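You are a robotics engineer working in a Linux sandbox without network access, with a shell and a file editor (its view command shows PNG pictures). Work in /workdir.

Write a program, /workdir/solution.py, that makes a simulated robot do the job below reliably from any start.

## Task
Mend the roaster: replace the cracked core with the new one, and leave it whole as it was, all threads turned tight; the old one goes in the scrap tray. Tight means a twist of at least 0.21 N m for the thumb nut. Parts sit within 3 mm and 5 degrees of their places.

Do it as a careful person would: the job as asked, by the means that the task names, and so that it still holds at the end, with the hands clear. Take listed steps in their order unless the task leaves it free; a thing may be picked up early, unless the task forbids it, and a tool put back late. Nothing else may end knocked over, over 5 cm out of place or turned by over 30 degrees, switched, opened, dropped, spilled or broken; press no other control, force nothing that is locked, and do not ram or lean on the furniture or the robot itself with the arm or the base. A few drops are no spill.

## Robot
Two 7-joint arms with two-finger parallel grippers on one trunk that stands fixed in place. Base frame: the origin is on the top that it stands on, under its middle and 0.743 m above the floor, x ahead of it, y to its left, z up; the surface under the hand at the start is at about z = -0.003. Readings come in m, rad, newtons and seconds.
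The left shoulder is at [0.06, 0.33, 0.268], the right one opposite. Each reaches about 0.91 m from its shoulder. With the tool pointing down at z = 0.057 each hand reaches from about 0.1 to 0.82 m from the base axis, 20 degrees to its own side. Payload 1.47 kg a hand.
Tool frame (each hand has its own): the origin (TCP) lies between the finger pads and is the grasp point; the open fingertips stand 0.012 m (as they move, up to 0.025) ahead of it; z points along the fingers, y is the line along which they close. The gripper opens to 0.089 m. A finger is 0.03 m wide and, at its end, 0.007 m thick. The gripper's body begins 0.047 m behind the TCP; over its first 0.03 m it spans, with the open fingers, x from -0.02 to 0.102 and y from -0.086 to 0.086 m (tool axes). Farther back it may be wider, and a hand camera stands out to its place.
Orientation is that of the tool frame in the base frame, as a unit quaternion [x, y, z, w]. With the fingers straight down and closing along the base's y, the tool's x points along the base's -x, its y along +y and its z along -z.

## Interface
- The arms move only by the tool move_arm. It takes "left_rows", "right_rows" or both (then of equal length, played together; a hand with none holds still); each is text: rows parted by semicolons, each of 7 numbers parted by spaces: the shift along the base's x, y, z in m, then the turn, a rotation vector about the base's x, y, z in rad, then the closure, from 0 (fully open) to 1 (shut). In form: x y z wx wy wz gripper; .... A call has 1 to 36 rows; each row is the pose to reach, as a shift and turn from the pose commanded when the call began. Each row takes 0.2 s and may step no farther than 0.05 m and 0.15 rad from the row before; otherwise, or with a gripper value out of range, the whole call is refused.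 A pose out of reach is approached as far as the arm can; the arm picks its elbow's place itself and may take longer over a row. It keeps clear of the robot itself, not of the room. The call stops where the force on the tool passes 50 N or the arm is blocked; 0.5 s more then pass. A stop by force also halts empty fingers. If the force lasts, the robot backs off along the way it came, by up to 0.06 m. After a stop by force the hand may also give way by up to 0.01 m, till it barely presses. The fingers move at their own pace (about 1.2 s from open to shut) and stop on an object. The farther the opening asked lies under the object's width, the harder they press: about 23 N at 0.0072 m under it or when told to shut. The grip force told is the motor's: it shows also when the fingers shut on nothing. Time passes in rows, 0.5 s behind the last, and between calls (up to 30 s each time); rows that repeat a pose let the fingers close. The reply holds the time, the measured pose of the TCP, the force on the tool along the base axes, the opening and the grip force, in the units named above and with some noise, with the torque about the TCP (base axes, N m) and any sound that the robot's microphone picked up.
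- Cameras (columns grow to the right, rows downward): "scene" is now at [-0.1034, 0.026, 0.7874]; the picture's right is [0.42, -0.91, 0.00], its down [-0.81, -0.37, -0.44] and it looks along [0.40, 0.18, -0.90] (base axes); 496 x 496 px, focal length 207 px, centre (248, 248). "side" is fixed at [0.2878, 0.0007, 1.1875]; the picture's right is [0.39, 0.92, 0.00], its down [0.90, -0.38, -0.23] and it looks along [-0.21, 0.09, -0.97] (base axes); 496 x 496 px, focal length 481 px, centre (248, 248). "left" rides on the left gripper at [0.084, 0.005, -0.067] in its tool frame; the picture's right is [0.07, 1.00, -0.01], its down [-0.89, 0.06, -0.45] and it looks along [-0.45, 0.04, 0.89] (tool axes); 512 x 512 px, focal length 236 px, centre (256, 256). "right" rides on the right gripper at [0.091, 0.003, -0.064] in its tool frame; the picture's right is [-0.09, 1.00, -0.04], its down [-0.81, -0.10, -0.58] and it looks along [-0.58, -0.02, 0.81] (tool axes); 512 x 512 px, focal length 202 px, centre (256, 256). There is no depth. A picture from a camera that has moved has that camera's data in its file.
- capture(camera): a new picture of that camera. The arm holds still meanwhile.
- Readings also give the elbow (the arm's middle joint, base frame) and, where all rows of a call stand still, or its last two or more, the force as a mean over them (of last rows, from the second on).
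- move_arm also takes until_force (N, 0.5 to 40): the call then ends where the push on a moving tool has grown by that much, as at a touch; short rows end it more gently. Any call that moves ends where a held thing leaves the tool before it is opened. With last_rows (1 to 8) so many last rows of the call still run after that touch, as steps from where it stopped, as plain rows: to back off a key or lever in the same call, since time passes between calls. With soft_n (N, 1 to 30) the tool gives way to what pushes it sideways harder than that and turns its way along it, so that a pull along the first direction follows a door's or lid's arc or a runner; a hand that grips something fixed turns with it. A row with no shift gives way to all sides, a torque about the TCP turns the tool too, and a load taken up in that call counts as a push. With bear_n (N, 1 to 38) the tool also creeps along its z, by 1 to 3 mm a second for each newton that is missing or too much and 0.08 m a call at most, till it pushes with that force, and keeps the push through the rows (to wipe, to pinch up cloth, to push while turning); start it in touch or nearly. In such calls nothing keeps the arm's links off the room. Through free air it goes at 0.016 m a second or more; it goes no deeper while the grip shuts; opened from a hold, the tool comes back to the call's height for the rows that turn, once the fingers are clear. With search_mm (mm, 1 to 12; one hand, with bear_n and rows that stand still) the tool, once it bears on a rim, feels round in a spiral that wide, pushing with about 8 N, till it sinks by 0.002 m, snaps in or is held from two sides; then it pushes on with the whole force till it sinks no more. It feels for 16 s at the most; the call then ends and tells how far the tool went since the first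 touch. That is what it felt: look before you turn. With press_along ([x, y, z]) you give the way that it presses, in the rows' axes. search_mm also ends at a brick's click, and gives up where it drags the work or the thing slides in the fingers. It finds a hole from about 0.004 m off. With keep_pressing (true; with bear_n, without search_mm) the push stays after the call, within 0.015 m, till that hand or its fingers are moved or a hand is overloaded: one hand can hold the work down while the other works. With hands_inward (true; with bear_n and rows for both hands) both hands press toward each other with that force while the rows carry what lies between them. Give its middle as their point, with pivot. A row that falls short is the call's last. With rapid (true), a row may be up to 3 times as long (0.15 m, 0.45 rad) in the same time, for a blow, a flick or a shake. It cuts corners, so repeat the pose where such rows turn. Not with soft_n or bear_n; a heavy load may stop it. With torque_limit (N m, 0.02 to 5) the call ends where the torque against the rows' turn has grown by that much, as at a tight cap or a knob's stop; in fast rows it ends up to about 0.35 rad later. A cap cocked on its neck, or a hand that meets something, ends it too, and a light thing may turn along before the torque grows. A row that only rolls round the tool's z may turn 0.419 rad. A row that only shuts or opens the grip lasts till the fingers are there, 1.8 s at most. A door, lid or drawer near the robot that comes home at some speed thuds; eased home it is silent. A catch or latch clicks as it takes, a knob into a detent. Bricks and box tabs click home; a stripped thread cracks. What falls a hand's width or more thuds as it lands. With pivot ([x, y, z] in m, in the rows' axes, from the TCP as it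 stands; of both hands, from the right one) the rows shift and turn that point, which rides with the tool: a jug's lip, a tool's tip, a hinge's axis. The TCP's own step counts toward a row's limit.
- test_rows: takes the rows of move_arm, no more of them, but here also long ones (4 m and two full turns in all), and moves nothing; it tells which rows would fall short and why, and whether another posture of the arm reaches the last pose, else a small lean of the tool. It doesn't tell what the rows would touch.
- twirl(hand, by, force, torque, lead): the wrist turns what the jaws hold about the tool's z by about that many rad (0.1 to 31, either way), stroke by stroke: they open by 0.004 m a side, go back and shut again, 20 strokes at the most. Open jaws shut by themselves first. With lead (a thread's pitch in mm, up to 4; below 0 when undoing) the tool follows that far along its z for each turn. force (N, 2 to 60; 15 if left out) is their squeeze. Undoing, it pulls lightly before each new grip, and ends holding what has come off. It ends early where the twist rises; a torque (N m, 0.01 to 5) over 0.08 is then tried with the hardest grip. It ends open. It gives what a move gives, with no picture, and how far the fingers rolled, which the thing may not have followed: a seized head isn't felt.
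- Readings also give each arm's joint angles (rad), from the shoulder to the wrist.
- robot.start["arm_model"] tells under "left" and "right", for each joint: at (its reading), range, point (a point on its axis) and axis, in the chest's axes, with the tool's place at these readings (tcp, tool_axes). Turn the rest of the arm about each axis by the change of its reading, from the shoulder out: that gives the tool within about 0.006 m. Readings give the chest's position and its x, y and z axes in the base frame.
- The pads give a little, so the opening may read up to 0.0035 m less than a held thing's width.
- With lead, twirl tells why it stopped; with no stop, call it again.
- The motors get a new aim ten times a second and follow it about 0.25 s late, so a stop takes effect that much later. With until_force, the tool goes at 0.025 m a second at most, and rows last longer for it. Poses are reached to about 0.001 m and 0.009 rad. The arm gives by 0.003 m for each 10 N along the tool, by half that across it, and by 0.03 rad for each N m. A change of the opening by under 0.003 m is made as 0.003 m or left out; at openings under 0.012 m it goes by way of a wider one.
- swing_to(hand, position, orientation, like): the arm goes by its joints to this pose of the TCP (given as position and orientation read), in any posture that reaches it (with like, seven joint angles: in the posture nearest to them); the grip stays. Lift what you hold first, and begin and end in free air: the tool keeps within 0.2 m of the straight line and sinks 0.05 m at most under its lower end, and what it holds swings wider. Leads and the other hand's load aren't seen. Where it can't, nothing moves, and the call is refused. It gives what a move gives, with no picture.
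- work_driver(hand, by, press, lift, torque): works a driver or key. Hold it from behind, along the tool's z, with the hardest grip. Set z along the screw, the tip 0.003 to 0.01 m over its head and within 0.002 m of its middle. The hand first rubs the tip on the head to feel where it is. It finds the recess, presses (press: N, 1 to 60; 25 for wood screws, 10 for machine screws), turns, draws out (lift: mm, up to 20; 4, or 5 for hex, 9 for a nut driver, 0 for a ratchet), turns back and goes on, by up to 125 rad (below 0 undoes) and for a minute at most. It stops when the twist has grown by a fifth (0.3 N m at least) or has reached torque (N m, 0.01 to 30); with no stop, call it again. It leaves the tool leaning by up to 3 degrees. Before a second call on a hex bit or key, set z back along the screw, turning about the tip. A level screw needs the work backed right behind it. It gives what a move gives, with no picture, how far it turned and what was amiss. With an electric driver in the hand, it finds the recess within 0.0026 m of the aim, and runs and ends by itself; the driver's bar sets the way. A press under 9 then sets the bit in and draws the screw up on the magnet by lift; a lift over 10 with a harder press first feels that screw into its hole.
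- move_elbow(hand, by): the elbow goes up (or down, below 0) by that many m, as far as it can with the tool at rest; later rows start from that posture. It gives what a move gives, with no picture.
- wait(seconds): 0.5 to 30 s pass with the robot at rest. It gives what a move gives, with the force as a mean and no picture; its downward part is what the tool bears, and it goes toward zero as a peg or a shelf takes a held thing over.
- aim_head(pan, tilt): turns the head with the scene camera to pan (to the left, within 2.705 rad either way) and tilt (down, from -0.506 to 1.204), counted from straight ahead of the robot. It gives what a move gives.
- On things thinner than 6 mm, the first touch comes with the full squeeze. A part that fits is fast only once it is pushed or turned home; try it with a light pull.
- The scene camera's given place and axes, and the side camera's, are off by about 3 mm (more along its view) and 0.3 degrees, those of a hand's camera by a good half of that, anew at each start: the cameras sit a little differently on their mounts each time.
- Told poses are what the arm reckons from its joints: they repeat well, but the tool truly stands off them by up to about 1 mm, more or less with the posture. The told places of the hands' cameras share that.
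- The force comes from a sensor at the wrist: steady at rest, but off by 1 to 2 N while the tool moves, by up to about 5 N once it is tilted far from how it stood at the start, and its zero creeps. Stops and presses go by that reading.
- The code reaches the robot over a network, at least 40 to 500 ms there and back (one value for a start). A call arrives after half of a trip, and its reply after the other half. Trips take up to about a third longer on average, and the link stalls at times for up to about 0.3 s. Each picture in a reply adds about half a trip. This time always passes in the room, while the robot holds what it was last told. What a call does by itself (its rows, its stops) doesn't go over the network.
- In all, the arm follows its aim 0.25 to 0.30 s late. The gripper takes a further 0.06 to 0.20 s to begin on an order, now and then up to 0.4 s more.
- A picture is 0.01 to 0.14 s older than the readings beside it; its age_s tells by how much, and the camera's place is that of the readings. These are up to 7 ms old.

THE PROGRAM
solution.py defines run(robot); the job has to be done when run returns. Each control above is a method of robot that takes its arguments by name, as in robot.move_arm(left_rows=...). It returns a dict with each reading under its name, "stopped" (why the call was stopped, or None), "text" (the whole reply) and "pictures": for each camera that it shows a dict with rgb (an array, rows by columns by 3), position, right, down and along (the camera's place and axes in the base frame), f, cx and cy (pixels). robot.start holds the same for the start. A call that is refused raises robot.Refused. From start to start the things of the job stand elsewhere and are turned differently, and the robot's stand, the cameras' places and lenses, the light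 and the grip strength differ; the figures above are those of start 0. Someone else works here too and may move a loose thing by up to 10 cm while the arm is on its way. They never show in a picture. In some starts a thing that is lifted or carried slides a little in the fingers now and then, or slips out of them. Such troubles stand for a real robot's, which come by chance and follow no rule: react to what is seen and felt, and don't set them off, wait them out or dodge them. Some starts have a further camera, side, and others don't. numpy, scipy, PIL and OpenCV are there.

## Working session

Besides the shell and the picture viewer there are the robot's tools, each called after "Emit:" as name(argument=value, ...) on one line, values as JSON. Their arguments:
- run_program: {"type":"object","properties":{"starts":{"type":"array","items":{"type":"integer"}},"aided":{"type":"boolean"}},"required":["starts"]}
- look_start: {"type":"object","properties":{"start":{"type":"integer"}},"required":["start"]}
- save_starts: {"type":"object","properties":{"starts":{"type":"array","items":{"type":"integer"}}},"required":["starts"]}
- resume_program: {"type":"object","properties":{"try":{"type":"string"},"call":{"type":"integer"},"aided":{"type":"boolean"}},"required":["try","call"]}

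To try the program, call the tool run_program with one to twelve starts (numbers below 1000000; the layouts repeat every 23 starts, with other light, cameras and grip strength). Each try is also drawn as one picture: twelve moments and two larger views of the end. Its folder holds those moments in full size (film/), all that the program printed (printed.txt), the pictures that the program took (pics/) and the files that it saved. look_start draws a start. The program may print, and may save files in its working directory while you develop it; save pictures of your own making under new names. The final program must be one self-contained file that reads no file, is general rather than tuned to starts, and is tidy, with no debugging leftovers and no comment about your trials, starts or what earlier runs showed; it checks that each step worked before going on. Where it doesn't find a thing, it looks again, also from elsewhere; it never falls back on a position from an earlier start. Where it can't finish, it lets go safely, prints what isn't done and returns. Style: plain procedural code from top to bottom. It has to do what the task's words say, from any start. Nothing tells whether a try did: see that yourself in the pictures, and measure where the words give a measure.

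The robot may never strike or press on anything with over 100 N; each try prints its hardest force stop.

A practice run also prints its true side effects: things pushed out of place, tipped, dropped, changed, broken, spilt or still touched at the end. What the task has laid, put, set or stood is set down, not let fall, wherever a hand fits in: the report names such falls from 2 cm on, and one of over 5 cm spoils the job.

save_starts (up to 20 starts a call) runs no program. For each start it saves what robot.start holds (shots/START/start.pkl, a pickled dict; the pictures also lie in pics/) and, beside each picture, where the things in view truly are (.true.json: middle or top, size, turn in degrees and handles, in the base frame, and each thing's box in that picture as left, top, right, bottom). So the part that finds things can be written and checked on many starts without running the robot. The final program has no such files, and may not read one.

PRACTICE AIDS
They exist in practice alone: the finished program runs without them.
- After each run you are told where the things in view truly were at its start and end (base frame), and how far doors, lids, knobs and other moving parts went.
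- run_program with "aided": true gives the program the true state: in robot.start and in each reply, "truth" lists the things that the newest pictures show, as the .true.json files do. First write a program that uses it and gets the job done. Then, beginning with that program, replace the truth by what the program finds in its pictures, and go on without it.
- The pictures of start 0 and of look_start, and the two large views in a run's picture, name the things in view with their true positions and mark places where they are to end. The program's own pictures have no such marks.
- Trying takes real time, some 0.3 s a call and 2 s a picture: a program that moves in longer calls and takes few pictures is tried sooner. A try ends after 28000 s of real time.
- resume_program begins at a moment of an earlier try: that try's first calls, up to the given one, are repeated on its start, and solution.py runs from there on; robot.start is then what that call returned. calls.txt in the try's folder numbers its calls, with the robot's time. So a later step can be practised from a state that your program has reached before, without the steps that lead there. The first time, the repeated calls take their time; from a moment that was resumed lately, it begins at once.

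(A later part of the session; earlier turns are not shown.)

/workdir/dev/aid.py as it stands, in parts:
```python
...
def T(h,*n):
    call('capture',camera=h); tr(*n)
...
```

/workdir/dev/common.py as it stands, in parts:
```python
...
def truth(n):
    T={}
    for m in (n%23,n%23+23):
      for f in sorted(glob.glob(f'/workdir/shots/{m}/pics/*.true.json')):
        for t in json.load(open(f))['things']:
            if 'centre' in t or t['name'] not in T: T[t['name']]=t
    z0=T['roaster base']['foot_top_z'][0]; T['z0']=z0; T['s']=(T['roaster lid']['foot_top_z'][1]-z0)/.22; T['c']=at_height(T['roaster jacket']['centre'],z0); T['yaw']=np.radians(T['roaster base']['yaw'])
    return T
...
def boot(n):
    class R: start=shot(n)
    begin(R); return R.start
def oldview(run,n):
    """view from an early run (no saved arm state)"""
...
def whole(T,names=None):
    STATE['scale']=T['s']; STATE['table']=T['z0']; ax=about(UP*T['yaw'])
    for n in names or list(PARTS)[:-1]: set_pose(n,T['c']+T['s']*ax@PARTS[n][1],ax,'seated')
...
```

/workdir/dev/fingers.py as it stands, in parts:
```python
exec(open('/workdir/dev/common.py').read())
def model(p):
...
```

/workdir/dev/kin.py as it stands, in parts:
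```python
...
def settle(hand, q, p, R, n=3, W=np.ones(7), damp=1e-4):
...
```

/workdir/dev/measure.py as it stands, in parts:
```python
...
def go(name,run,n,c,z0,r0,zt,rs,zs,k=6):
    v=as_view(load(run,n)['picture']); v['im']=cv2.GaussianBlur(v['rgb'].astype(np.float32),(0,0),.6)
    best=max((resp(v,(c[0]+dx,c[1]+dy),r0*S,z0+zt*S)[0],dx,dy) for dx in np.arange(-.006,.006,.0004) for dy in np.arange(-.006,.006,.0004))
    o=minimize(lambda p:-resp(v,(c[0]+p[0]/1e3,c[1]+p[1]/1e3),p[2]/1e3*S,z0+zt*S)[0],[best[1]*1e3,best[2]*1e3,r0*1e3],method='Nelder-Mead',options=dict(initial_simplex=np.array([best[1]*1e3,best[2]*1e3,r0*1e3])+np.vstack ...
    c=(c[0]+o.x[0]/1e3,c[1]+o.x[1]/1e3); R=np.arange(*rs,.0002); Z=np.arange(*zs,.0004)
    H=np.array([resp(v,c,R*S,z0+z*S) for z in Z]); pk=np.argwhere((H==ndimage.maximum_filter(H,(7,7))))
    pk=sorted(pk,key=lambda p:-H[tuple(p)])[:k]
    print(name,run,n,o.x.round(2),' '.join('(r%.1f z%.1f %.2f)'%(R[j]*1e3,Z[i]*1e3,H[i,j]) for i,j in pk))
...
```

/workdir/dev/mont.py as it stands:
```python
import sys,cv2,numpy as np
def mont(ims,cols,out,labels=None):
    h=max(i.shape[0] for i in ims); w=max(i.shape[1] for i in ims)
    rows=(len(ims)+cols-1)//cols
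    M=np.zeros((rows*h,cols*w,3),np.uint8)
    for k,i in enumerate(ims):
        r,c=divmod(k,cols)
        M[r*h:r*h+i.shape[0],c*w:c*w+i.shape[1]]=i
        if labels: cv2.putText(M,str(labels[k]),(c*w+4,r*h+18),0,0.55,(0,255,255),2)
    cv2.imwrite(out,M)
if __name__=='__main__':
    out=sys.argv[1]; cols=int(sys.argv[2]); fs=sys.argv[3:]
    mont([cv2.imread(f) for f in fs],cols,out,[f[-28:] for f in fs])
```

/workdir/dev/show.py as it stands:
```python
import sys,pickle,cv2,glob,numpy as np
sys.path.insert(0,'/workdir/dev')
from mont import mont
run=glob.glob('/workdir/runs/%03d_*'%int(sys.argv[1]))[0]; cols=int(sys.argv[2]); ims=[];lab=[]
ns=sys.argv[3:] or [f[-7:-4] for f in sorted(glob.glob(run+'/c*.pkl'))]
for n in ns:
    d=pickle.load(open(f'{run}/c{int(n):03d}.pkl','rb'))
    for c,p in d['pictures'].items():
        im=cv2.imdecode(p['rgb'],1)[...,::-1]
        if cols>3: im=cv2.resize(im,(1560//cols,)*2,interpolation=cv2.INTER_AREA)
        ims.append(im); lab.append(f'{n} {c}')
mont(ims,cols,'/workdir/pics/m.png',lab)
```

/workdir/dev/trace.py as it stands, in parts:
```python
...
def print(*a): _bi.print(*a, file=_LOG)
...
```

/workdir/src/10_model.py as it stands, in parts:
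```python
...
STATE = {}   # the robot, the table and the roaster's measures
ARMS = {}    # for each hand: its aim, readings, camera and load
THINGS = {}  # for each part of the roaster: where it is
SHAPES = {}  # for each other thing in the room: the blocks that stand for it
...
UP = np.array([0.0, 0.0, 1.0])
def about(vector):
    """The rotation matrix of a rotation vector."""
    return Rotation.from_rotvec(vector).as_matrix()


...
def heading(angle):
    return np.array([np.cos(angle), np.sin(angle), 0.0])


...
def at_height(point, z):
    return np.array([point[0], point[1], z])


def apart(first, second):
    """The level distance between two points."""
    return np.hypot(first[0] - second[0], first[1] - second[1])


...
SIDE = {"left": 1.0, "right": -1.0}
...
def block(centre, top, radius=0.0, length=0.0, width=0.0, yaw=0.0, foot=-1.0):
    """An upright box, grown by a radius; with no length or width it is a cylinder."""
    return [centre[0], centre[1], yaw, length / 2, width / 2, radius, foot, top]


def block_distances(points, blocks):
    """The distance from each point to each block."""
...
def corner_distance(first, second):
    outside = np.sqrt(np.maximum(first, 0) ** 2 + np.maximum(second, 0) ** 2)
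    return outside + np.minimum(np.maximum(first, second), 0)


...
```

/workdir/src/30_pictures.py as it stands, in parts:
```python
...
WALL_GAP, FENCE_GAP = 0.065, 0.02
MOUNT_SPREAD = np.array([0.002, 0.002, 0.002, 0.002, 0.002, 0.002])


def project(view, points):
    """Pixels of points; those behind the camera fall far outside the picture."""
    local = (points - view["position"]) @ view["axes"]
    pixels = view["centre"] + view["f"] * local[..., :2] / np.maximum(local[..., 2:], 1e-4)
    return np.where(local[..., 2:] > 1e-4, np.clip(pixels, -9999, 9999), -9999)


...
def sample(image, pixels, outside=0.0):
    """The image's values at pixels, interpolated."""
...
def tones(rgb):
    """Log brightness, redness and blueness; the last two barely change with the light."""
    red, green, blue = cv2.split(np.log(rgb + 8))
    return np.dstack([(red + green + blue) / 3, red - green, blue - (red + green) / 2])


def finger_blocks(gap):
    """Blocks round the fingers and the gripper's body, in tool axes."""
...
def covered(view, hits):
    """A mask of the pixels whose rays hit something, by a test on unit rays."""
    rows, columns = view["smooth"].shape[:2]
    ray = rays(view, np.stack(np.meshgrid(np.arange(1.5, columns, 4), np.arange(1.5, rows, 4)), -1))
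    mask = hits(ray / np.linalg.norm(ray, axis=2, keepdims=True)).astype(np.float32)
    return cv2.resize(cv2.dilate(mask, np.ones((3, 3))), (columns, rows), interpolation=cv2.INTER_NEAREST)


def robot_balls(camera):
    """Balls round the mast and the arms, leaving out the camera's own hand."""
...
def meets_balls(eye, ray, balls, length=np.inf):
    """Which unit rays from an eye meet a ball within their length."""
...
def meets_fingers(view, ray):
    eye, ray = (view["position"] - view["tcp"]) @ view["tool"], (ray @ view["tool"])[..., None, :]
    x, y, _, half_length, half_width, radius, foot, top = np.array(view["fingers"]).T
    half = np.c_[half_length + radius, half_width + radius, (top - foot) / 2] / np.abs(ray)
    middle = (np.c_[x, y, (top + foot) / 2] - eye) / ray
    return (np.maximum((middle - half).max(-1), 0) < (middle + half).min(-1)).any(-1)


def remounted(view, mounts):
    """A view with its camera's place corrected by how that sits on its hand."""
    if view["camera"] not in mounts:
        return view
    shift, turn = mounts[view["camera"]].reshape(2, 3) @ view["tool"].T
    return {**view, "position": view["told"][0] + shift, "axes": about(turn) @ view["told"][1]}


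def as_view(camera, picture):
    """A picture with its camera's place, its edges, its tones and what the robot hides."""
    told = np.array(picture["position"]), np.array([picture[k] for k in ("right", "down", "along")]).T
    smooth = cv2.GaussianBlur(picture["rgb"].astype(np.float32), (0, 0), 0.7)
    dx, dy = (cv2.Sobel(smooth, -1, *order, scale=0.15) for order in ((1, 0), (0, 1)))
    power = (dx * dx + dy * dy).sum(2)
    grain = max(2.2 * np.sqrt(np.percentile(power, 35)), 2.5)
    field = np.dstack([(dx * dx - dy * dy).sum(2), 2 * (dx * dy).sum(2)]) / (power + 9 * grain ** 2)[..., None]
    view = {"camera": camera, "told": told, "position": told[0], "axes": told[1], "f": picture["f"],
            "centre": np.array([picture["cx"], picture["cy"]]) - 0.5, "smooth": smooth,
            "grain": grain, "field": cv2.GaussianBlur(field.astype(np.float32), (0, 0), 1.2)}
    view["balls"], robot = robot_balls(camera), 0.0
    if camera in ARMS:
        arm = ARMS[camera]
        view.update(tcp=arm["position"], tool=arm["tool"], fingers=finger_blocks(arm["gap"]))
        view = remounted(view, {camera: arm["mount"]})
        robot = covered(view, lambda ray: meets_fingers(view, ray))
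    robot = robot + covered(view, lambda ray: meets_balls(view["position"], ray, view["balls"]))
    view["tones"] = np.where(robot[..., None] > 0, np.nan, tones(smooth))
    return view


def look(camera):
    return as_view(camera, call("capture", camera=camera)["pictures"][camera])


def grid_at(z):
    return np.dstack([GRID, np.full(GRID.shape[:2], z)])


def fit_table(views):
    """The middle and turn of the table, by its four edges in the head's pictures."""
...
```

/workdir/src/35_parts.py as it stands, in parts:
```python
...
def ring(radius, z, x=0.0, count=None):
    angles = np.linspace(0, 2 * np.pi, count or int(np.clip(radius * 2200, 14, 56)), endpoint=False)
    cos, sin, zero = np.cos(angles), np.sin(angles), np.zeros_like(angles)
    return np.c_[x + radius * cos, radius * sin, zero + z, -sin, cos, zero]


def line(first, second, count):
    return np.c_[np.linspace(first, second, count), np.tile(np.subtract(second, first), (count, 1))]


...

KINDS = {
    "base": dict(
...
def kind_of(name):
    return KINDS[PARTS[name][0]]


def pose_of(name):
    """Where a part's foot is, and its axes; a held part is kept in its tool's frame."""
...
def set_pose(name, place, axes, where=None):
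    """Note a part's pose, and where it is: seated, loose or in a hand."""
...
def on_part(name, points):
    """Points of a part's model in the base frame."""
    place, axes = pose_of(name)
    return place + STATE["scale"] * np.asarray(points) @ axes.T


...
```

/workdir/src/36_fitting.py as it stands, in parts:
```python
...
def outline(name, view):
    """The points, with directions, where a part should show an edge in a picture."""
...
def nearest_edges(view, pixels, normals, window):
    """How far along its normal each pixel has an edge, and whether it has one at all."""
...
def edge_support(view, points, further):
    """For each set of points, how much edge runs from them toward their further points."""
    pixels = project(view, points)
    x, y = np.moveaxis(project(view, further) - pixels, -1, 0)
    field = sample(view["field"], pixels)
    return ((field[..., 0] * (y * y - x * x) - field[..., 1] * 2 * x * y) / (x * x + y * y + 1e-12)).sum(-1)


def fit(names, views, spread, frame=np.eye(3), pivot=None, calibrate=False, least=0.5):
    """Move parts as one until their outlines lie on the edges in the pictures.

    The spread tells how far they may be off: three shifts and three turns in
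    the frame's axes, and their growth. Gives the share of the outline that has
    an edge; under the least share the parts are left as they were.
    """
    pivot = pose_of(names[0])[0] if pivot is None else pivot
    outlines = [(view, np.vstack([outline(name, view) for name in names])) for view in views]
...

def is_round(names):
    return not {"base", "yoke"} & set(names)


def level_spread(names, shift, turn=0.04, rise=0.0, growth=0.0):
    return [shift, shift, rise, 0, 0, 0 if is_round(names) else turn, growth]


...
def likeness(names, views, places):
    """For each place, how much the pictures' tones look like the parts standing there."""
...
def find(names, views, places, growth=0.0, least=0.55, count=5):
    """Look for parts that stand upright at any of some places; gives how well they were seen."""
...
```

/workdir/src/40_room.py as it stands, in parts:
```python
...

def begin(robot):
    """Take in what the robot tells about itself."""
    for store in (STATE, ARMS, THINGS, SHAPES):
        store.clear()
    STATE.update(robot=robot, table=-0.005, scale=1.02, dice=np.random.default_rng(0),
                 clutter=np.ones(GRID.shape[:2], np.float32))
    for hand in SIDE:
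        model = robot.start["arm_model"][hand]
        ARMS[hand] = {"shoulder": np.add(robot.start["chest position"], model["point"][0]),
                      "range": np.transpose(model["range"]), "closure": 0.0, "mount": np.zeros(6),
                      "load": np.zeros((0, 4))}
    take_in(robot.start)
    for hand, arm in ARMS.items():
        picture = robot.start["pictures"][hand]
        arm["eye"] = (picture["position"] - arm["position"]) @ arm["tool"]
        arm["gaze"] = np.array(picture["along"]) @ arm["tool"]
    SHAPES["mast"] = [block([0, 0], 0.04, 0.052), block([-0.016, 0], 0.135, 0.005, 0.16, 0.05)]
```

```bash
cd /workdir && python3 - <<'E'
s=open('src/36_fitting.py').read()
a=s.index('def fit(names'); b=s.index('def is_round')
s=s[:a]+'''def settle(outlines, spread, frame, pivot):
    """The motion that lays outlines on the edges in their pictures.

    The spread tells how far they may be off: three shifts and three turns in
    the frame's axes, and their growth. Gives the share of the outlines that
    has an edge, the seven changes, and a function that moves points by them.
    """
    normals = [project(view, rows[:, :3] + 1e-3 * rows[:, 3:]) - project(view, rows[:, :3])
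               for view, rows in outlines]
    normals = [n[:, ::-1] * [1, -1] / np.linalg.norm(n, axis=1, keepdims=True) for n in normals]
    units = np.diag(spread)[np.flatnonzero(spread)]

    def carried(guess, points):
        change = guess @ units
        turn = np.swapaxes(about(change[..., 3:6] @ frame.T), -1, -2)
        growth = 1 + change[..., None, 6:]
        return pivot + change[..., None, :3] @ frame.T + (points - pivot) @ turn * growth

    def pixels(guess):
        return [project(view, carried(guess, rows[:, :3])) for view, rows in outlines]

    def edges(guess, window):
        found = [nearest_edges(view, spots, normal, window)
                 for (view, _), spots, normal in zip(outlines, pixels(guess), normals)]
        return map(np.concatenate, zip(*found))

    def refined(guess):
        here = np.vstack(pixels(guess))
        slopes = np.stack([((np.vstack(pixels(guess + step)) - here) * np.vstack(normals)).sum(1) / 0.01
                           for step in 0.01 * np.eye(len(units))], 1)
        for window in (5, 5, 4, 3, 3, 2, 2, 2):
            offsets, found = edges(guess, window)
            weighed = slopes.T * (0.4 * found / (1 + (3 * offsets / window) ** 2))
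            guess = guess + np.linalg.solve(weighed @ slopes + np.eye(len(units)), weighed @ offsets - guess)
        offsets, found = edges(guess, 2)
        return np.mean(found * np.exp(-(offsets / 1.2) ** 2)), guess

    guesses, support = STATE["dice"].normal(size=(3000, len(units))), 0.0
    for view, rows in outlines:
        some = rows[::len(rows) // 80 + 1]
        support = support + edge_support(view, carried(guesses, some[:, :3]),
                                         carried(guesses, some[:, :3] + 1e-3 * some[:, 3:]))
    starts = [np.zeros(len(units)), *guesses[np.argsort(-support)[:5]]]
    share, best = max(map(refined, starts), key=lambda result: result[0] - 0.003 * result[1] @ result[1])
    return share, best @ units, lambda point: carried(best, point[None])[0]


def fit(names, views, spread, frame=np.eye(3), pivot=None, least=0.5):
    """Correct the poses of parts, as one, by pictures.

    Gives the share of their outline that was seen; under the least share they
    are left as they were.
    """
    outlines = [(view, np.vstack([outline(name, view) for name in names])) for view in views]
    outlines = [(view, rows) for view, rows in outlines if len(rows) >= 15]
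    if not outlines:
        return 0.0
    share, change, carried = settle(outlines, spread, frame, pose_of(names[0])[0] if pivot is None else pivot)
    if share >= least:
        for name in names:
            place, axes = pose_of(name)
            set_pose(name, carried(place), about(frame @ change[3:6]) @ axes)
        STATE["scale"] *= 1 + change[6]
    return share


def calibrate(view):
    """Correct a hand camera's place by where it shows the wide open fingers."""
    rows = np.vstack([FINGER_EDGES, FINGER_EDGES * [1, -1, 1, 1, -1, 1]])
    rows = np.c_[view["tcp"] + rows[:, :3] @ view["tool"].T, rows[:, 3:] @ view["tool"].T]
    share, change, _ = settle([(view, rows)], [0.0022] * 3 + [0] * 4, view["tool"], view["tcp"])
    if share > 0.68:
        ARMS[view["camera"]]["mount"] = view["mount"] - change[:3]
    return share > 0.68


'''+s[b:]
open('src/36_fitting.py','w').write(s)
s=open('src/35_parts.py').read()
s=s.replace('''KINDS = {''','''FINGER_EDGES = np.vstack([line([-0.011, 0.04435, 0.01036], [0.011, 0.04435, 0.01036], 10),
                          line([-0.01437, 0.04435, -0.018], [-0.01437, 0.04435, 0.006], 10),
                          line([0.016, 0.0468, 0.0092], [0.016, 0.0499, 0.0092], 8),
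                          line([0.016, 0.05113, -0.005], [0.016, 0.05113, 0.006], 8)])
KINDS = {''')
open('src/35_parts.py','w').write(s)
s=open('src/30_pictures.py').read()
a=s.index('def remounted'); b=s.index('def look(')
s=s[:a]+'''def as_view(camera, picture):
    """A picture with its camera's place, its edges, its tones and what the robot hides."""
    smooth = cv2.GaussianBlur(picture["rgb"].astype(np.float32), (0, 0), 0.7)
    dx, dy = (cv2.Sobel(smooth, -1, *order, scale=0.15) for order in ((1, 0), (0, 1)))
    power = (dx * dx + dy * dy).sum(2, keepdims=True)
    grain = max(2.2 * np.sqrt(np.percentile(power, 35)), 2.5)
    field = np.dstack([(dx * dx - dy * dy).sum(2), 2 * (dx * dy).sum(2)]) / (power + 9 * grain ** 2)
    view = {"camera": camera, "position": np.array(picture["position"]), "f": picture["f"],
            "axes": np.transpose([picture[key] for key in ("right", "down", "along")]),
            "centre": np.array([picture["cx"], picture["cy"]]) - 0.5, "smooth": smooth, "grain": grain,
            "field": cv2.GaussianBlur(field.astype(np.float32), (0, 0), 1.2), "balls": robot_balls(camera)}
    robot = covered(view, lambda ray: meets_balls(view["position"], ray, view["balls"]))
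    if camera in ARMS:
        arm = ARMS[camera]
        view.update(tcp=arm["position"], tool=arm["tool"], fingers=finger_blocks(arm["gap"]),
                    mount=arm["mount"], position=view["position"] + arm["tool"] @ arm["mount"])
        robot += covered(view, lambda ray: meets_fingers(view, ray))
    view["tones"] = np.where(robot[..., None] > 0, np.nan, tones(smooth))
    return view


'''+s[b:]
s=s.replace('MOUNT_SPREAD = np.array([0.002, 0.002, 0.002, 0.002, 0.002, 0.002])\n','')
open('src/30_pictures.py','w').write(s)
s=open('src/40_room.py').read().replace('np.zeros(6)','np.zeros(3)'); open('src/40_room.py','w').write(s)
E
python3 dev/show.py 11 8
```

```text
(no output)
```

View /workdir/pics/m.png

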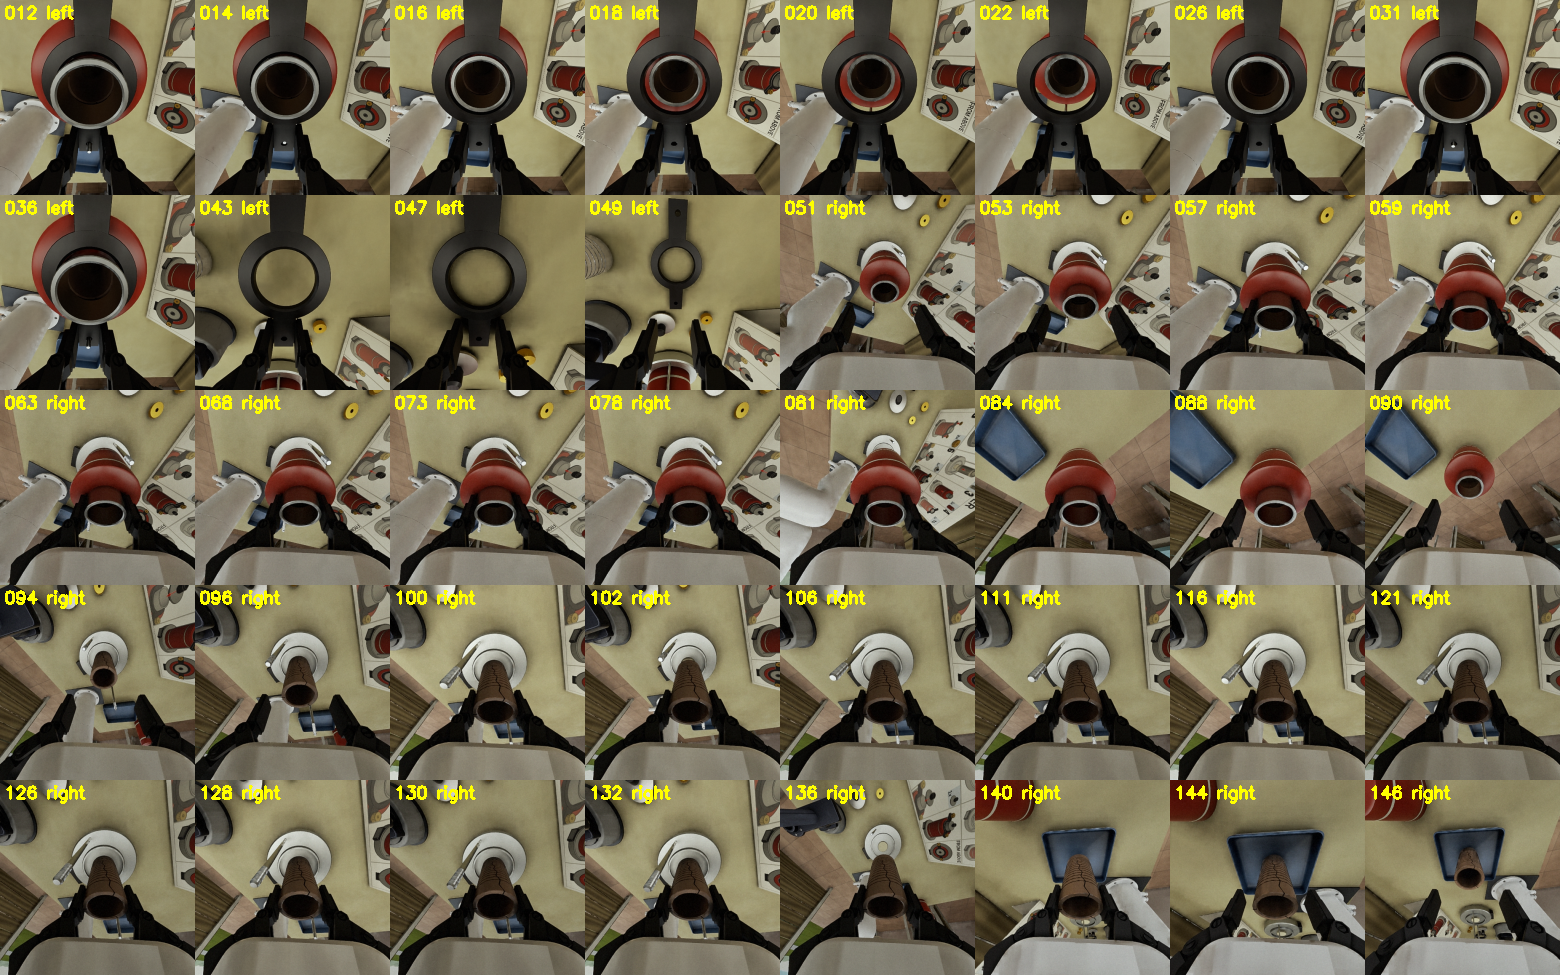

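```bash
cd /workdir && cat >> dev/common.py <<'E'
TN={'base':'roaster base','cracked core':'cracked core','new core':'new core','jacket':'roaster jacket','yoke':'clamp yoke','lid':'roaster lid'}
def from_truth(tr,T):
    THINGS.clear(); nuts=['first nut','second nut']
    for t in tr:
        n=[k for k in TN if TN[k]==t['name']] or ([nuts.pop(0)] if t['name']=='thumb nut' else [])
        if n and 'centre' in t:
            p=at_height(t['centre'],t['foot_top_z'][0]) if n[0]!='base' else T['c']
            set_pose(n[0],p,about(UP*np.radians(t['yaw'])),'seated')
def residuals(name,v):
    K=kind_of(name); out=[]; E,W=K['edges'],K['walls']
    for e,w in [([e],[]) for e in E]+[([np.zeros((0,6))],[w]) for w in W]:
        K['edges'],K['walls']=e,w
        try: R=outline(name,v)
        except Exception: R=[]
        K['edges'],K['walls']=E,W
        if len(R)<3: out.append((np.nan,np.nan)); continue
        u=project(v,R[:,:3]); n=project(v,R[:,:3]+1e-3*R[:,3:])-u; n=n[:,::-1]*[1,-1]/np.linalg.norm(n,axis=1,keepdims=True)
        n*=np.sign(((u-u.mean(0))*n).sum(1))[:,None] if w else -1
        o,f=nearest_edges(v,u,n,3); mm=((R[:,:3]-v['position'])@v['axes'][:,2])/v['f']*1000
        out.append((np.median((o*mm)[f]) if f.any() else np.nan,f.mean()))
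    return np.array(out)
E
cat > /tmp/t6.py <<'E'
exec(open('/workdir/dev/common.py').read())
S=boot(2); T=truth(2); whole(T)
for h in SIDE: print(calibrate(as_view(h,S['pictures'][h])),ARMS[h]['mount']*1000)
from collections import defaultdict
RES=defaultdict(list)
for run,ns in ((8,(3,6,16,19,23,27,48,52,58,62,70,110,114,116)),(11,(12,18,22,43,49,51,53,57,81,84,90,94,96,100,136,146))):
  for n in ns:
    v=oldview(run,n); from_truth(v['truth'],T); s='%d/%d %s'%(run,n,v['camera'][0])
    for k in list(THINGS):
        p=pose_of(k)[0]; sh=fit([k],[v],level_spread([k],.002,rise=.002),least=0)
        if sh: s+=' | %s %.2f %s'%(k[-4:],sh,str(((pose_of(k)[0]-p)*1000).round(1).tolist()).replace(' ','')); RES[PARTS[k][0]].append(residuals(k,v))
    print(s)
for k in RES: print(k,'\n',np.nanmedian(RES[k],0).T.round(2))
E
python3 /tmp/t6.py 2>&1 | grep -v -i warn
```

```text
True [0.1992 0.4262 1.16  ]
True [ 1.1641  1.8938 -0.2263]
8/3 l | base 0.85 [-0.1,0.4,0.1] | cket 0.76 [0.2,-0.0,-0.4] | yoke 0.77 [0.1,-0.0,-0.6] | lid 0.83 [0.4,-0.3,-0.6] |  nut 0.91 [0.2,-0.4,-0.9] |  nut 0.95 [0.1,-0.1,0.1]
8/6 l | base 0.86 [-0.3,0.4,0.1] | cket 0.84 [0.1,-0.1,-0.5] | yoke 0.82 [-0.2,0.0,-0.6] | lid 0.74 [0.7,-1.1,-0.5] |  nut 0.91 [0.2,-0.3,-1.0] |  nut 0.94 [-0.1,-0.3,0.0]
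8/16 l | base 0.88 [-0.6,1.3,-0.0] | core 0.71 [1.2,-0.5,-1.9] | cket 0.89 [-0.2,0.8,-0.8] | lid 0.86 [-1.5,0.1,-0.8]
8/19 l | base 0.89 [0.0,0.4,0.1] | cket 0.78 [0.3,-0.5,-0.7] | yoke 0.76 [0.1,-0.0,-0.9] | lid 0.85 [0.8,0.1,-1.2] |  nut 0.88 [0.2,-0.7,-0.1] |  nut 0.91 [0.1,-0.3,0.1]
8/23 l | base 0.83 [-0.1,0.6,-0.0] | cket 0.81 [0.1,-0.1,-0.5] | yoke 0.77 [-0.0,0.1,-1.0] | lid 0.89 [0.5,0.3,-1.2] |  nut 0.81 [0.7,-0.9,-0.9]
8/27 l | base 0.92 [-0.2,0.2,0.2] | cket 0.78 [0.1,-0.6,-0.6] | yoke 0.83 [-0.2,0.3,0.2] | lid 0.94 [-0.0,-0.5,-1.7] |  nut 0.97 [0.1,-1.0,-0.8]
8/48 l | base 0.88 [-0.4,0.3,0.3] | cket 0.83 [-0.0,-0.5,-0.7] | yoke 0.62 [-1.2,4.2,-2.4] | lid 0.95 [0.1,-0.6,-1.6] |  nut 0.97 [0.3,-1.2,0.2] |  nut 0.95 [0.4,-0.4,0.2]
8/52 l | base 0.92 [-0.2,1.0,-0.2] | lid 0.87 [0.2,0.9,-0.3] |  nut 0.88 [0.5,0.0,-0.3]
8/58 l | base 0.91 [-0.1,1.1,-0.3] | lid 0.89 [0.2,0.9,-0.5] |  nut 0.97 [0.1,0.6,-0.9]
8/62 l | base 0.72 [-0.9,-2.1,-0.1] | core 0.67 [-0.9,0.2,2.2] | cket 0.78 [-0.3,1.6,-0.7] | yoke 0.75 [-0.4,1.1,-0.4] |  nut 0.88 [0.4,0.5,-0.2]
8/70 l | cket 0.89 [-1.0,0.2,-0.6] | yoke 0.81 [-1.1,0.1,-1.0] |  nut 0.97 [-0.5,-1.0,-0.7]
8/110 l | lid 0.96 [0.7,1.0,-0.8] |  nut 0.97 [0.7,0.7,-0.9] |  nut 0.84 [0.9,1.2,-1.0]
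8/114 l | lid 0.83 [0.7,0.5,-0.1] |  nut 0.84 [0.9,0.4,-0.6] |  nut 0.85 [1.1,0.6,-0.2]
8/116 l | lid 0.96 [0.7,0.8,-0.9] |  nut 0.97 [0.6,0.6,-1.0] |  nut 0.94 [0.8,0.8,-0.4]
11/12 l | base 0.97 [-0.1,0.1,0.0] | cket 0.84 [-0.6,0.2,-0.6] | yoke 0.82 [-0.6,0.0,-1.0]
11/18 l | cket 0.81 [-0.6,-0.1,-0.1] | yoke 0.83 [-0.9,-0.0,-0.7]
11/22 l | yoke 0.81 [-0.9,-0.5,-0.8]
11/43 l | core 0.84 [-0.3,0.3,0.2] | yoke 0.73 [-0.9,-0.0,2.6] | lid 0.81 [0.5,-0.3,0.6] |  nut 0.93 [0.1,-0.8,-0.5]
11/49 l | base 0.88 [-0.1,0.6,-0.0] | core 0.86 [-0.1,0.2,0.5] | cket 0.84 [-0.1,0.1,-1.0] | yoke 0.96 [-0.1,0.1,-0.4] | lid 0.89 [0.1,-0.9,0.0] |  nut 0.91 [-0.0,-0.7,-0.4]
11/51 r | base 0.83 [0.0,0.1,0.8] | cket 0.82 [0.2,0.0,-0.7] | lid 0.99 [0.6,0.1,-0.0] |  nut 0.95 [0.0,-0.5,-0.7] |  nut 0.97 [0.3,-0.5,-0.5]
11/53 r | base 0.82 [0.1,-0.1,0.8] | cket 0.81 [0.3,-0.2,-0.5] | lid 0.99 [0.4,-0.0,0.0] |  nut 0.95 [0.1,-0.4,-0.9]
11/57 r | base 0.84 [0.1,0.1,0.5] | cket 0.76 [0.9,-0.6,-0.8] |  nut 0.94 [0.0,-0.2,-1.0]
11/81 r | base 0.83 [-0.3,-0.0,0.5] | cket 0.74 [0.7,-0.5,0.3] | lid 0.81 [0.7,-0.3,-0.8] |  nut 0.96 [-0.1,-0.9,-0.4] |  nut 0.93 [0.3,-1.1,-0.7]
11/84 r | cket 0.82 [-0.7,-0.2,-0.0]
11/90 r | cket 0.80 [-0.4,0.4,0.0]
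11/94 r | base 0.77 [-0.2,0.5,0.3] | cket 0.17 [1.2,0.6,-2.9] | lid 0.86 [-0.3,0.7,0.0] |  nut 0.99 [-0.7,0.1,-0.1] | core 0.84 [-0.1,1.0,0.4]
11/96 r | base 0.74 [-0.2,0.4,0.1] | cket 0.07 [-0.2,-0.1,-0.9] | lid 0.85 [-0.2,0.9,0.4] | core 0.78 [-0.1,1.2,-0.4]
11/100 r | base 0.68 [-0.0,0.2,1.1] | cket 0.05 [-1.0,-0.1,-0.3] | lid 0.91 [-0.4,0.8,0.3] | core 0.74 [-0.3,0.6,-0.4]
11/136 r | base 0.81 [-0.8,0.6,0.6] | cket 0.11 [-1.0,-0.1,-0.5] | lid 0.84 [-0.3,0.5,-0.6] |  nut 0.97 [-0.7,-0.0,-0.3] | core 0.74 [-0.0,-0.2,0.5]
11/146 r | base 0.43 [0.4,-2.0,-1.5] | core 0.10 [0.7,0.2,0.1] | cket 0.91 [0.9,0.6,0.6] | yoke 0.48 [1.8,0.5,0.4] | lid 0.51 [0.6,0.4,0.8] |  nut 0.65 [0.7,0.2,0.3] |  nut 0.65 [0.7,0.1,0.3] | core 0.77 [0.0,-1.1,1.3]
base 
 [[ 0.13  0.37 -0.33  0.02 -0.09 -0.49 -0.23]
 [ 0.97  0.98  0.95  0.79  1.    0.89  1.  ]]
jacket 
 [[ 0.22  0.06  0.02 -0.12 -0.06]
 [ 0.97  1.    0.95  1.    0.98]]
yoke 
 [[ 0.   -0.06  0.03 -0.05  0.01  0.02  0.05 -0.02]
 [ 1.    1.    0.82  0.9   1.    1.    1.    1.  ]]
lid 
 [[-0.01 -0.11  0.04]
 [ 1.    0.96  1.  ]]
nut 
 [[-0.09  0.05]
 [ 1.    1.  ]]
core 
 [[ 0.15  0.06 -0.14  0.19]
 [ 0.88  0.98  0.96  1.  ]]
```

```bash
cd /workdir && python3 - <<'E'
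s=open('src/30_pictures.py').read()
a=s.index('def grid_at'); table=s[a:]; s=s[:a].rstrip()+'\n'
a=s.index('CELL = '); b=s.index('def project'); s=s[:a]+s[b:]
open('src/30_pictures.py','w').write(s)
r=open('src/40_room.py').read(); beg=r[r.index('def begin'):]
open('src/80_job.py','w').write('\n\n# ----------------------------------------------------------------- the job\n\n'+beg)
open('src/40_room.py','w').write('''

# ---------------------------------------------------------------- the room

CELL = 0.005
GRID = np.stack(np.meshgrid(np.arange(-0.7, 0.9, CELL), np.arange(-1.0, 1.0, CELL), indexing="ij"), -1)
TABLE_LENGTH, TABLE_DEPTH = 1.18, 0.715
WALL_GAP, FENCE_GAP = 0.065, 0.02
CLUTTER_HEIGHT, TRAY_FLOOR, TRAY_RIM = 0.29, 0.004, 0.03


'''+table+'''

def inside(blocks, margin=0.0):
    """Which cells of the table lie under some blocks."""
    return block_distances(grid_at(STATE["table"] - 0.4), blocks).min(2) < margin


def depth_in(mask):
    """How far each cell lies within a mask."""
    return cv2.distanceTransform(mask.astype(np.uint8), cv2.DIST_L2, 5) * CELL


def opened(mask, radius):
    """The parts of a mask that have room for a disc."""
    return depth_in(depth_in(mask) <= radius) <= radius


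def set_out_room(middle, yaw):
    """Note the table, the walls beside it and the robot's feet on it."""
    back, left = heading(yaw), heading(yaw + np.pi / 2)
    SHAPES["table"] = [block(middle, STATE["table"], 0.3, TABLE_DEPTH, TABLE_LENGTH, yaw)]
    SHAPES["walls"] = [
        block(middle + back * (TABLE_DEPTH / 2 + FENCE_GAP + 0.5), 2.0, 0.0, 1.0, 4.0, yaw),
        block(middle + left * (TABLE_LENGTH / 2 + WALL_GAP + 0.5), 2.0, 0.0, 4.0, 1.0, yaw)]
    SHAPES["feet"] = [block([0, 0], 0.04, 0.052), block([-0.016, 0], 0.135, 0.005, 0.16, 0.05)] + [
        block(arm["shoulder"], 0.005, 0.0, 0.175, 0.135) for arm in ARMS.values()]
    STATE.update(back=back, top=inside(SHAPES["table"], -0.31) & ~inside(SHAPES["feet"], 0.005),
                 seen=np.zeros(GRID.shape[:2], bool), bare=np.zeros(GRID.shape[:2], bool))


def flat_tones(view, z):
    """A picture's tones on the grid at some height, without the robot and the known parts."""
    covers = np.zeros(view["tones"].shape[:2], np.uint8)
    for name in THINGS:
        for x, y, _, half_length, half_width, radius, foot, top in kind_of(name)["solids"]:
            rims = [ring(half_width + radius + 0.005, z, x + end, 12)[:, :3]
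                    for z in (foot, top) for end in (half_length, -half_length)]
            pixels = project(view, on_part(name, np.vstack(rims)))
            if np.abs(pixels).max() < 9999:
                cv2.fillConvexPoly(covers, cv2.convexHull(pixels.astype(np.int32)), 1)
    return sample(np.where(covers[..., None], np.nan, view["tones"]), project(view, grid_at(z)), np.nan)


def table_tone(flat):
    """The tone of the bare table in a flattened picture."""
    known = STATE["bare"] if STATE["bare"].any() else STATE["top"] & (np.linalg.norm(GRID, axis=2) < 0.3)
    known = known & np.isfinite(flat[..., 0])
    return np.median(flat[known], axis=0) if known.sum() > 50 else np.full(3, np.nan)


def add_to_map(view):
    """Note what a picture shows of the table: where it is bare, and where clutter stands."""
    flat = flat_tones(view, STATE["table"])
    steep = apart(GRID.T, view["position"]).T < 1.3 * view["position"][2]
    seen = np.isfinite(flat[..., 0]) & steep & STATE["top"]
    light = np.nan_to_num(flat[..., 0])
    ripple = np.abs(light - cv2.blur(light * seen, (5, 5)) / (cv2.blur(1.0 * seen, (5, 5)) + 1e-6))
    unlike = np.linalg.norm((flat - table_tone(flat)) * [0.3, 2.0, 1.0], axis=2)
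    bare = opened(seen & (ripple < 0.06) & (cv2.medianBlur(np.float32(np.nan_to_num(unlike)), 3) < 0.22), 0.02)
    pieces, count = ndimage.label(bare)
    bare &= np.bincount(pieces.ravel())[pieces] * CELL ** 2 > 0.008
    if np.isfinite(unlike).any():
        STATE["bare"] |= bare & (STATE["clutter"] > 0 if view["camera"] in ARMS else True)
        STATE["seen"] |= seen
    note_clutter()


def note_clutter():
    """Large patches that are neither bare nor explained count as tall things."""
    strange = STATE["seen"] & ~STATE["bare"] & ~inside(SHAPES["feet"] + SHAPES.get("tray", []), 0.02)
    clutter = opened(strange, 0.04)
    clutter = strange & (depth_in(~clutter) < 0.02)
    STATE["clutter"] = np.minimum(depth_in(~clutter), 1.0) - depth_in(clutter)


def clutter_distances(points):
    """The distance to the clutter, whose upper part leans back as a standing leaflet does."""
    places = points - 0.28 * np.clip(points[..., 2:] - 0.1, 0, 0.2) * STATE["back"]
    cells = (places[..., 1::-1] - GRID[0, 0, ::-1]) / CELL
    return corner_distance(sample(STATE["clutter"], cells, 1.0), points[..., 2] - CLUTTER_HEIGHT)


def spot_tray(view):
    """Find the blue scrap tray in a picture."""
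    floor, rim = (flat_tones(view, STATE["table"] + z) for z in (TRAY_FLOOR, TRAY_RIM))
    blueness = [(flat - table_tone(floor)) @ [0.0, -1.0, 1.0] for flat in (floor, rim)]
    pieces, count = ndimage.label(opened((np.minimum(*blueness) > 0.55) & STATE["top"], 0.008))
    for piece in 1 + np.argsort(-np.bincount(pieces.ravel())[1:])[:3]:
        cells = GRID[pieces == piece].astype(np.float32)
        middle, size, turn = cv2.minAreaRect(cells)
        if 0.1 < min(size) and max(size) < 0.21 and len(cells) * CELL ** 2 > 0.4 * np.prod(size):
            SHAPES["tray"] = [block(middle, STATE["table"] + TRAY_RIM, 0.015, *size, np.radians(turn))]
            STATE["tray"] = at_height(middle, STATE["table"] + TRAY_FLOOR)
            return True
    return False
''')
E
cat > /tmp/t4.py <<'E'
exec(open('/workdir/dev/common.py').read())
ims=[]
def g(p): return ((np.array(p)[...,1::-1]-GRID[0,0,::-1])/CELL)
for n in range(int(sys.argv[1]),int(sys.argv[2])):
    S=boot(n); T=truth(n); v=as_view('scene',S['pictures']['scene']); whole(T,[k for k in PARTS if 'core' not in k])
    set_out_room(*fit_table([v])); tr=spot_tray(v)
    set_pose('new core',np.array([0,0,-5.]),np.eye(3),'loose'); sh=find(['new core'],[v],grid_at(T['z0'])[STATE['top']][::2],least=.3)
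    add_to_map(v)
    t=T.get('scrap tray'); print(n,'tray',tr and t and (1000*(STATE['tray']-(t.get('centre') or t['top']))[:2]).round(),'core %.2f'%sh,((pose_of('new core')[0]-T['new core']['centre'])[:2]*1000).round(),likeness(['new core'],[v],pose_of('new core')[0][None]).round(2))
    px=project(v,grid_at(T['z0'])); im=sample(v['smooth'],px)[...,::-1]; im=im*(150/np.median(im[150:180,180:220].max(2)))
    for m,c in ((STATE['top']&~STATE['seen'],[90,0,90]),(STATE['bare'],[0,110,0]),(STATE['clutter']<0,[0,0,130])): im[m]=im[m]*.5+c
    im=np.clip(im,0,255).astype(np.uint8).copy()
    for k in ('leaflet','wire basket','scrap tray','new core'):
        if k in T:
            t=T[k]; c=np.array(t.get('centre') or t['top']); P=c+(np.array([[1,1,0],[1,-1,0],[-1,-1,0],[-1,1,0]])*np.r_[t['size'][:2],0]/2)@about(UP*np.radians(t['yaw'])).T
            cv2.polylines(im,[g(P).round().astype(np.int32)],True,(255,255,0),1)
    ims.append(cv2.resize(im[90:300,40:360][::-1,::-1],None,fx=1.22,fy=1.22))
mont(ims,4,'/workdir/pics/m.png',list(range(int(sys.argv[1]),46)))
E
python3 /tmp/t4.py 0 24
```

```text
0 tray [ 7. -2.] core 0.39 [ 486. -449.] [0.62]
1 tray False core 0.40 [-263.  382.] [0.71]
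2 tray False core 0.80 [1. 1.] [0.96]
3 tray False core 0.80 [ 3. -2.] [0.96]
4 tray False core 0.81 [-3.  2.] [0.77]
5 tray False core 0.80 [-0.  0.] [0.98]
6 tray [-5.  4.] core 0.38 [ 379. -540.] [0.32]
7 tray False core 0.78 [4. 3.] [0.94]
8 tray [ 6. -9.] core 0.37 [ 186. -517.] [0.72]
9 tray False core 0.77 [ 1. -2.] [0.77]
10 tray [-0. -5.] core 0.00 [-177. -573.] [0.]
11 tray False core 0.87 [2. 1.] [0.98]
12 tray False core 0.79 [3. 3.] [0.96]
13 tray False core 0.83 [2. 3.] [0.97]
14 tray False core 0.82 [-1. -3.] [0.93]
15 tray False core 0.87 [-3.  2.] [0.97]
16 tray [ 4. -8.] core 0.31 [ 271. -339.] [0.77]
17 tray [-9. -2.] core 0.86 [-2. -1.] [0.9]
18 tray False core 0.81 [ 2. -4.] [0.97]
19 tray False core 0.80 [1. 2.] [0.98]
20 tray [-5.  1.] core 0.42 [ 398. -511.] [0.39]
21 tray [-1. -1.] core 0.40 [-309.  316.] [0.59]
22 tray False core 0.84 [-8.  5.] [0.98]
23 tray [0. 6.] core 0.34 [ 403. -503.] [0.76]
```

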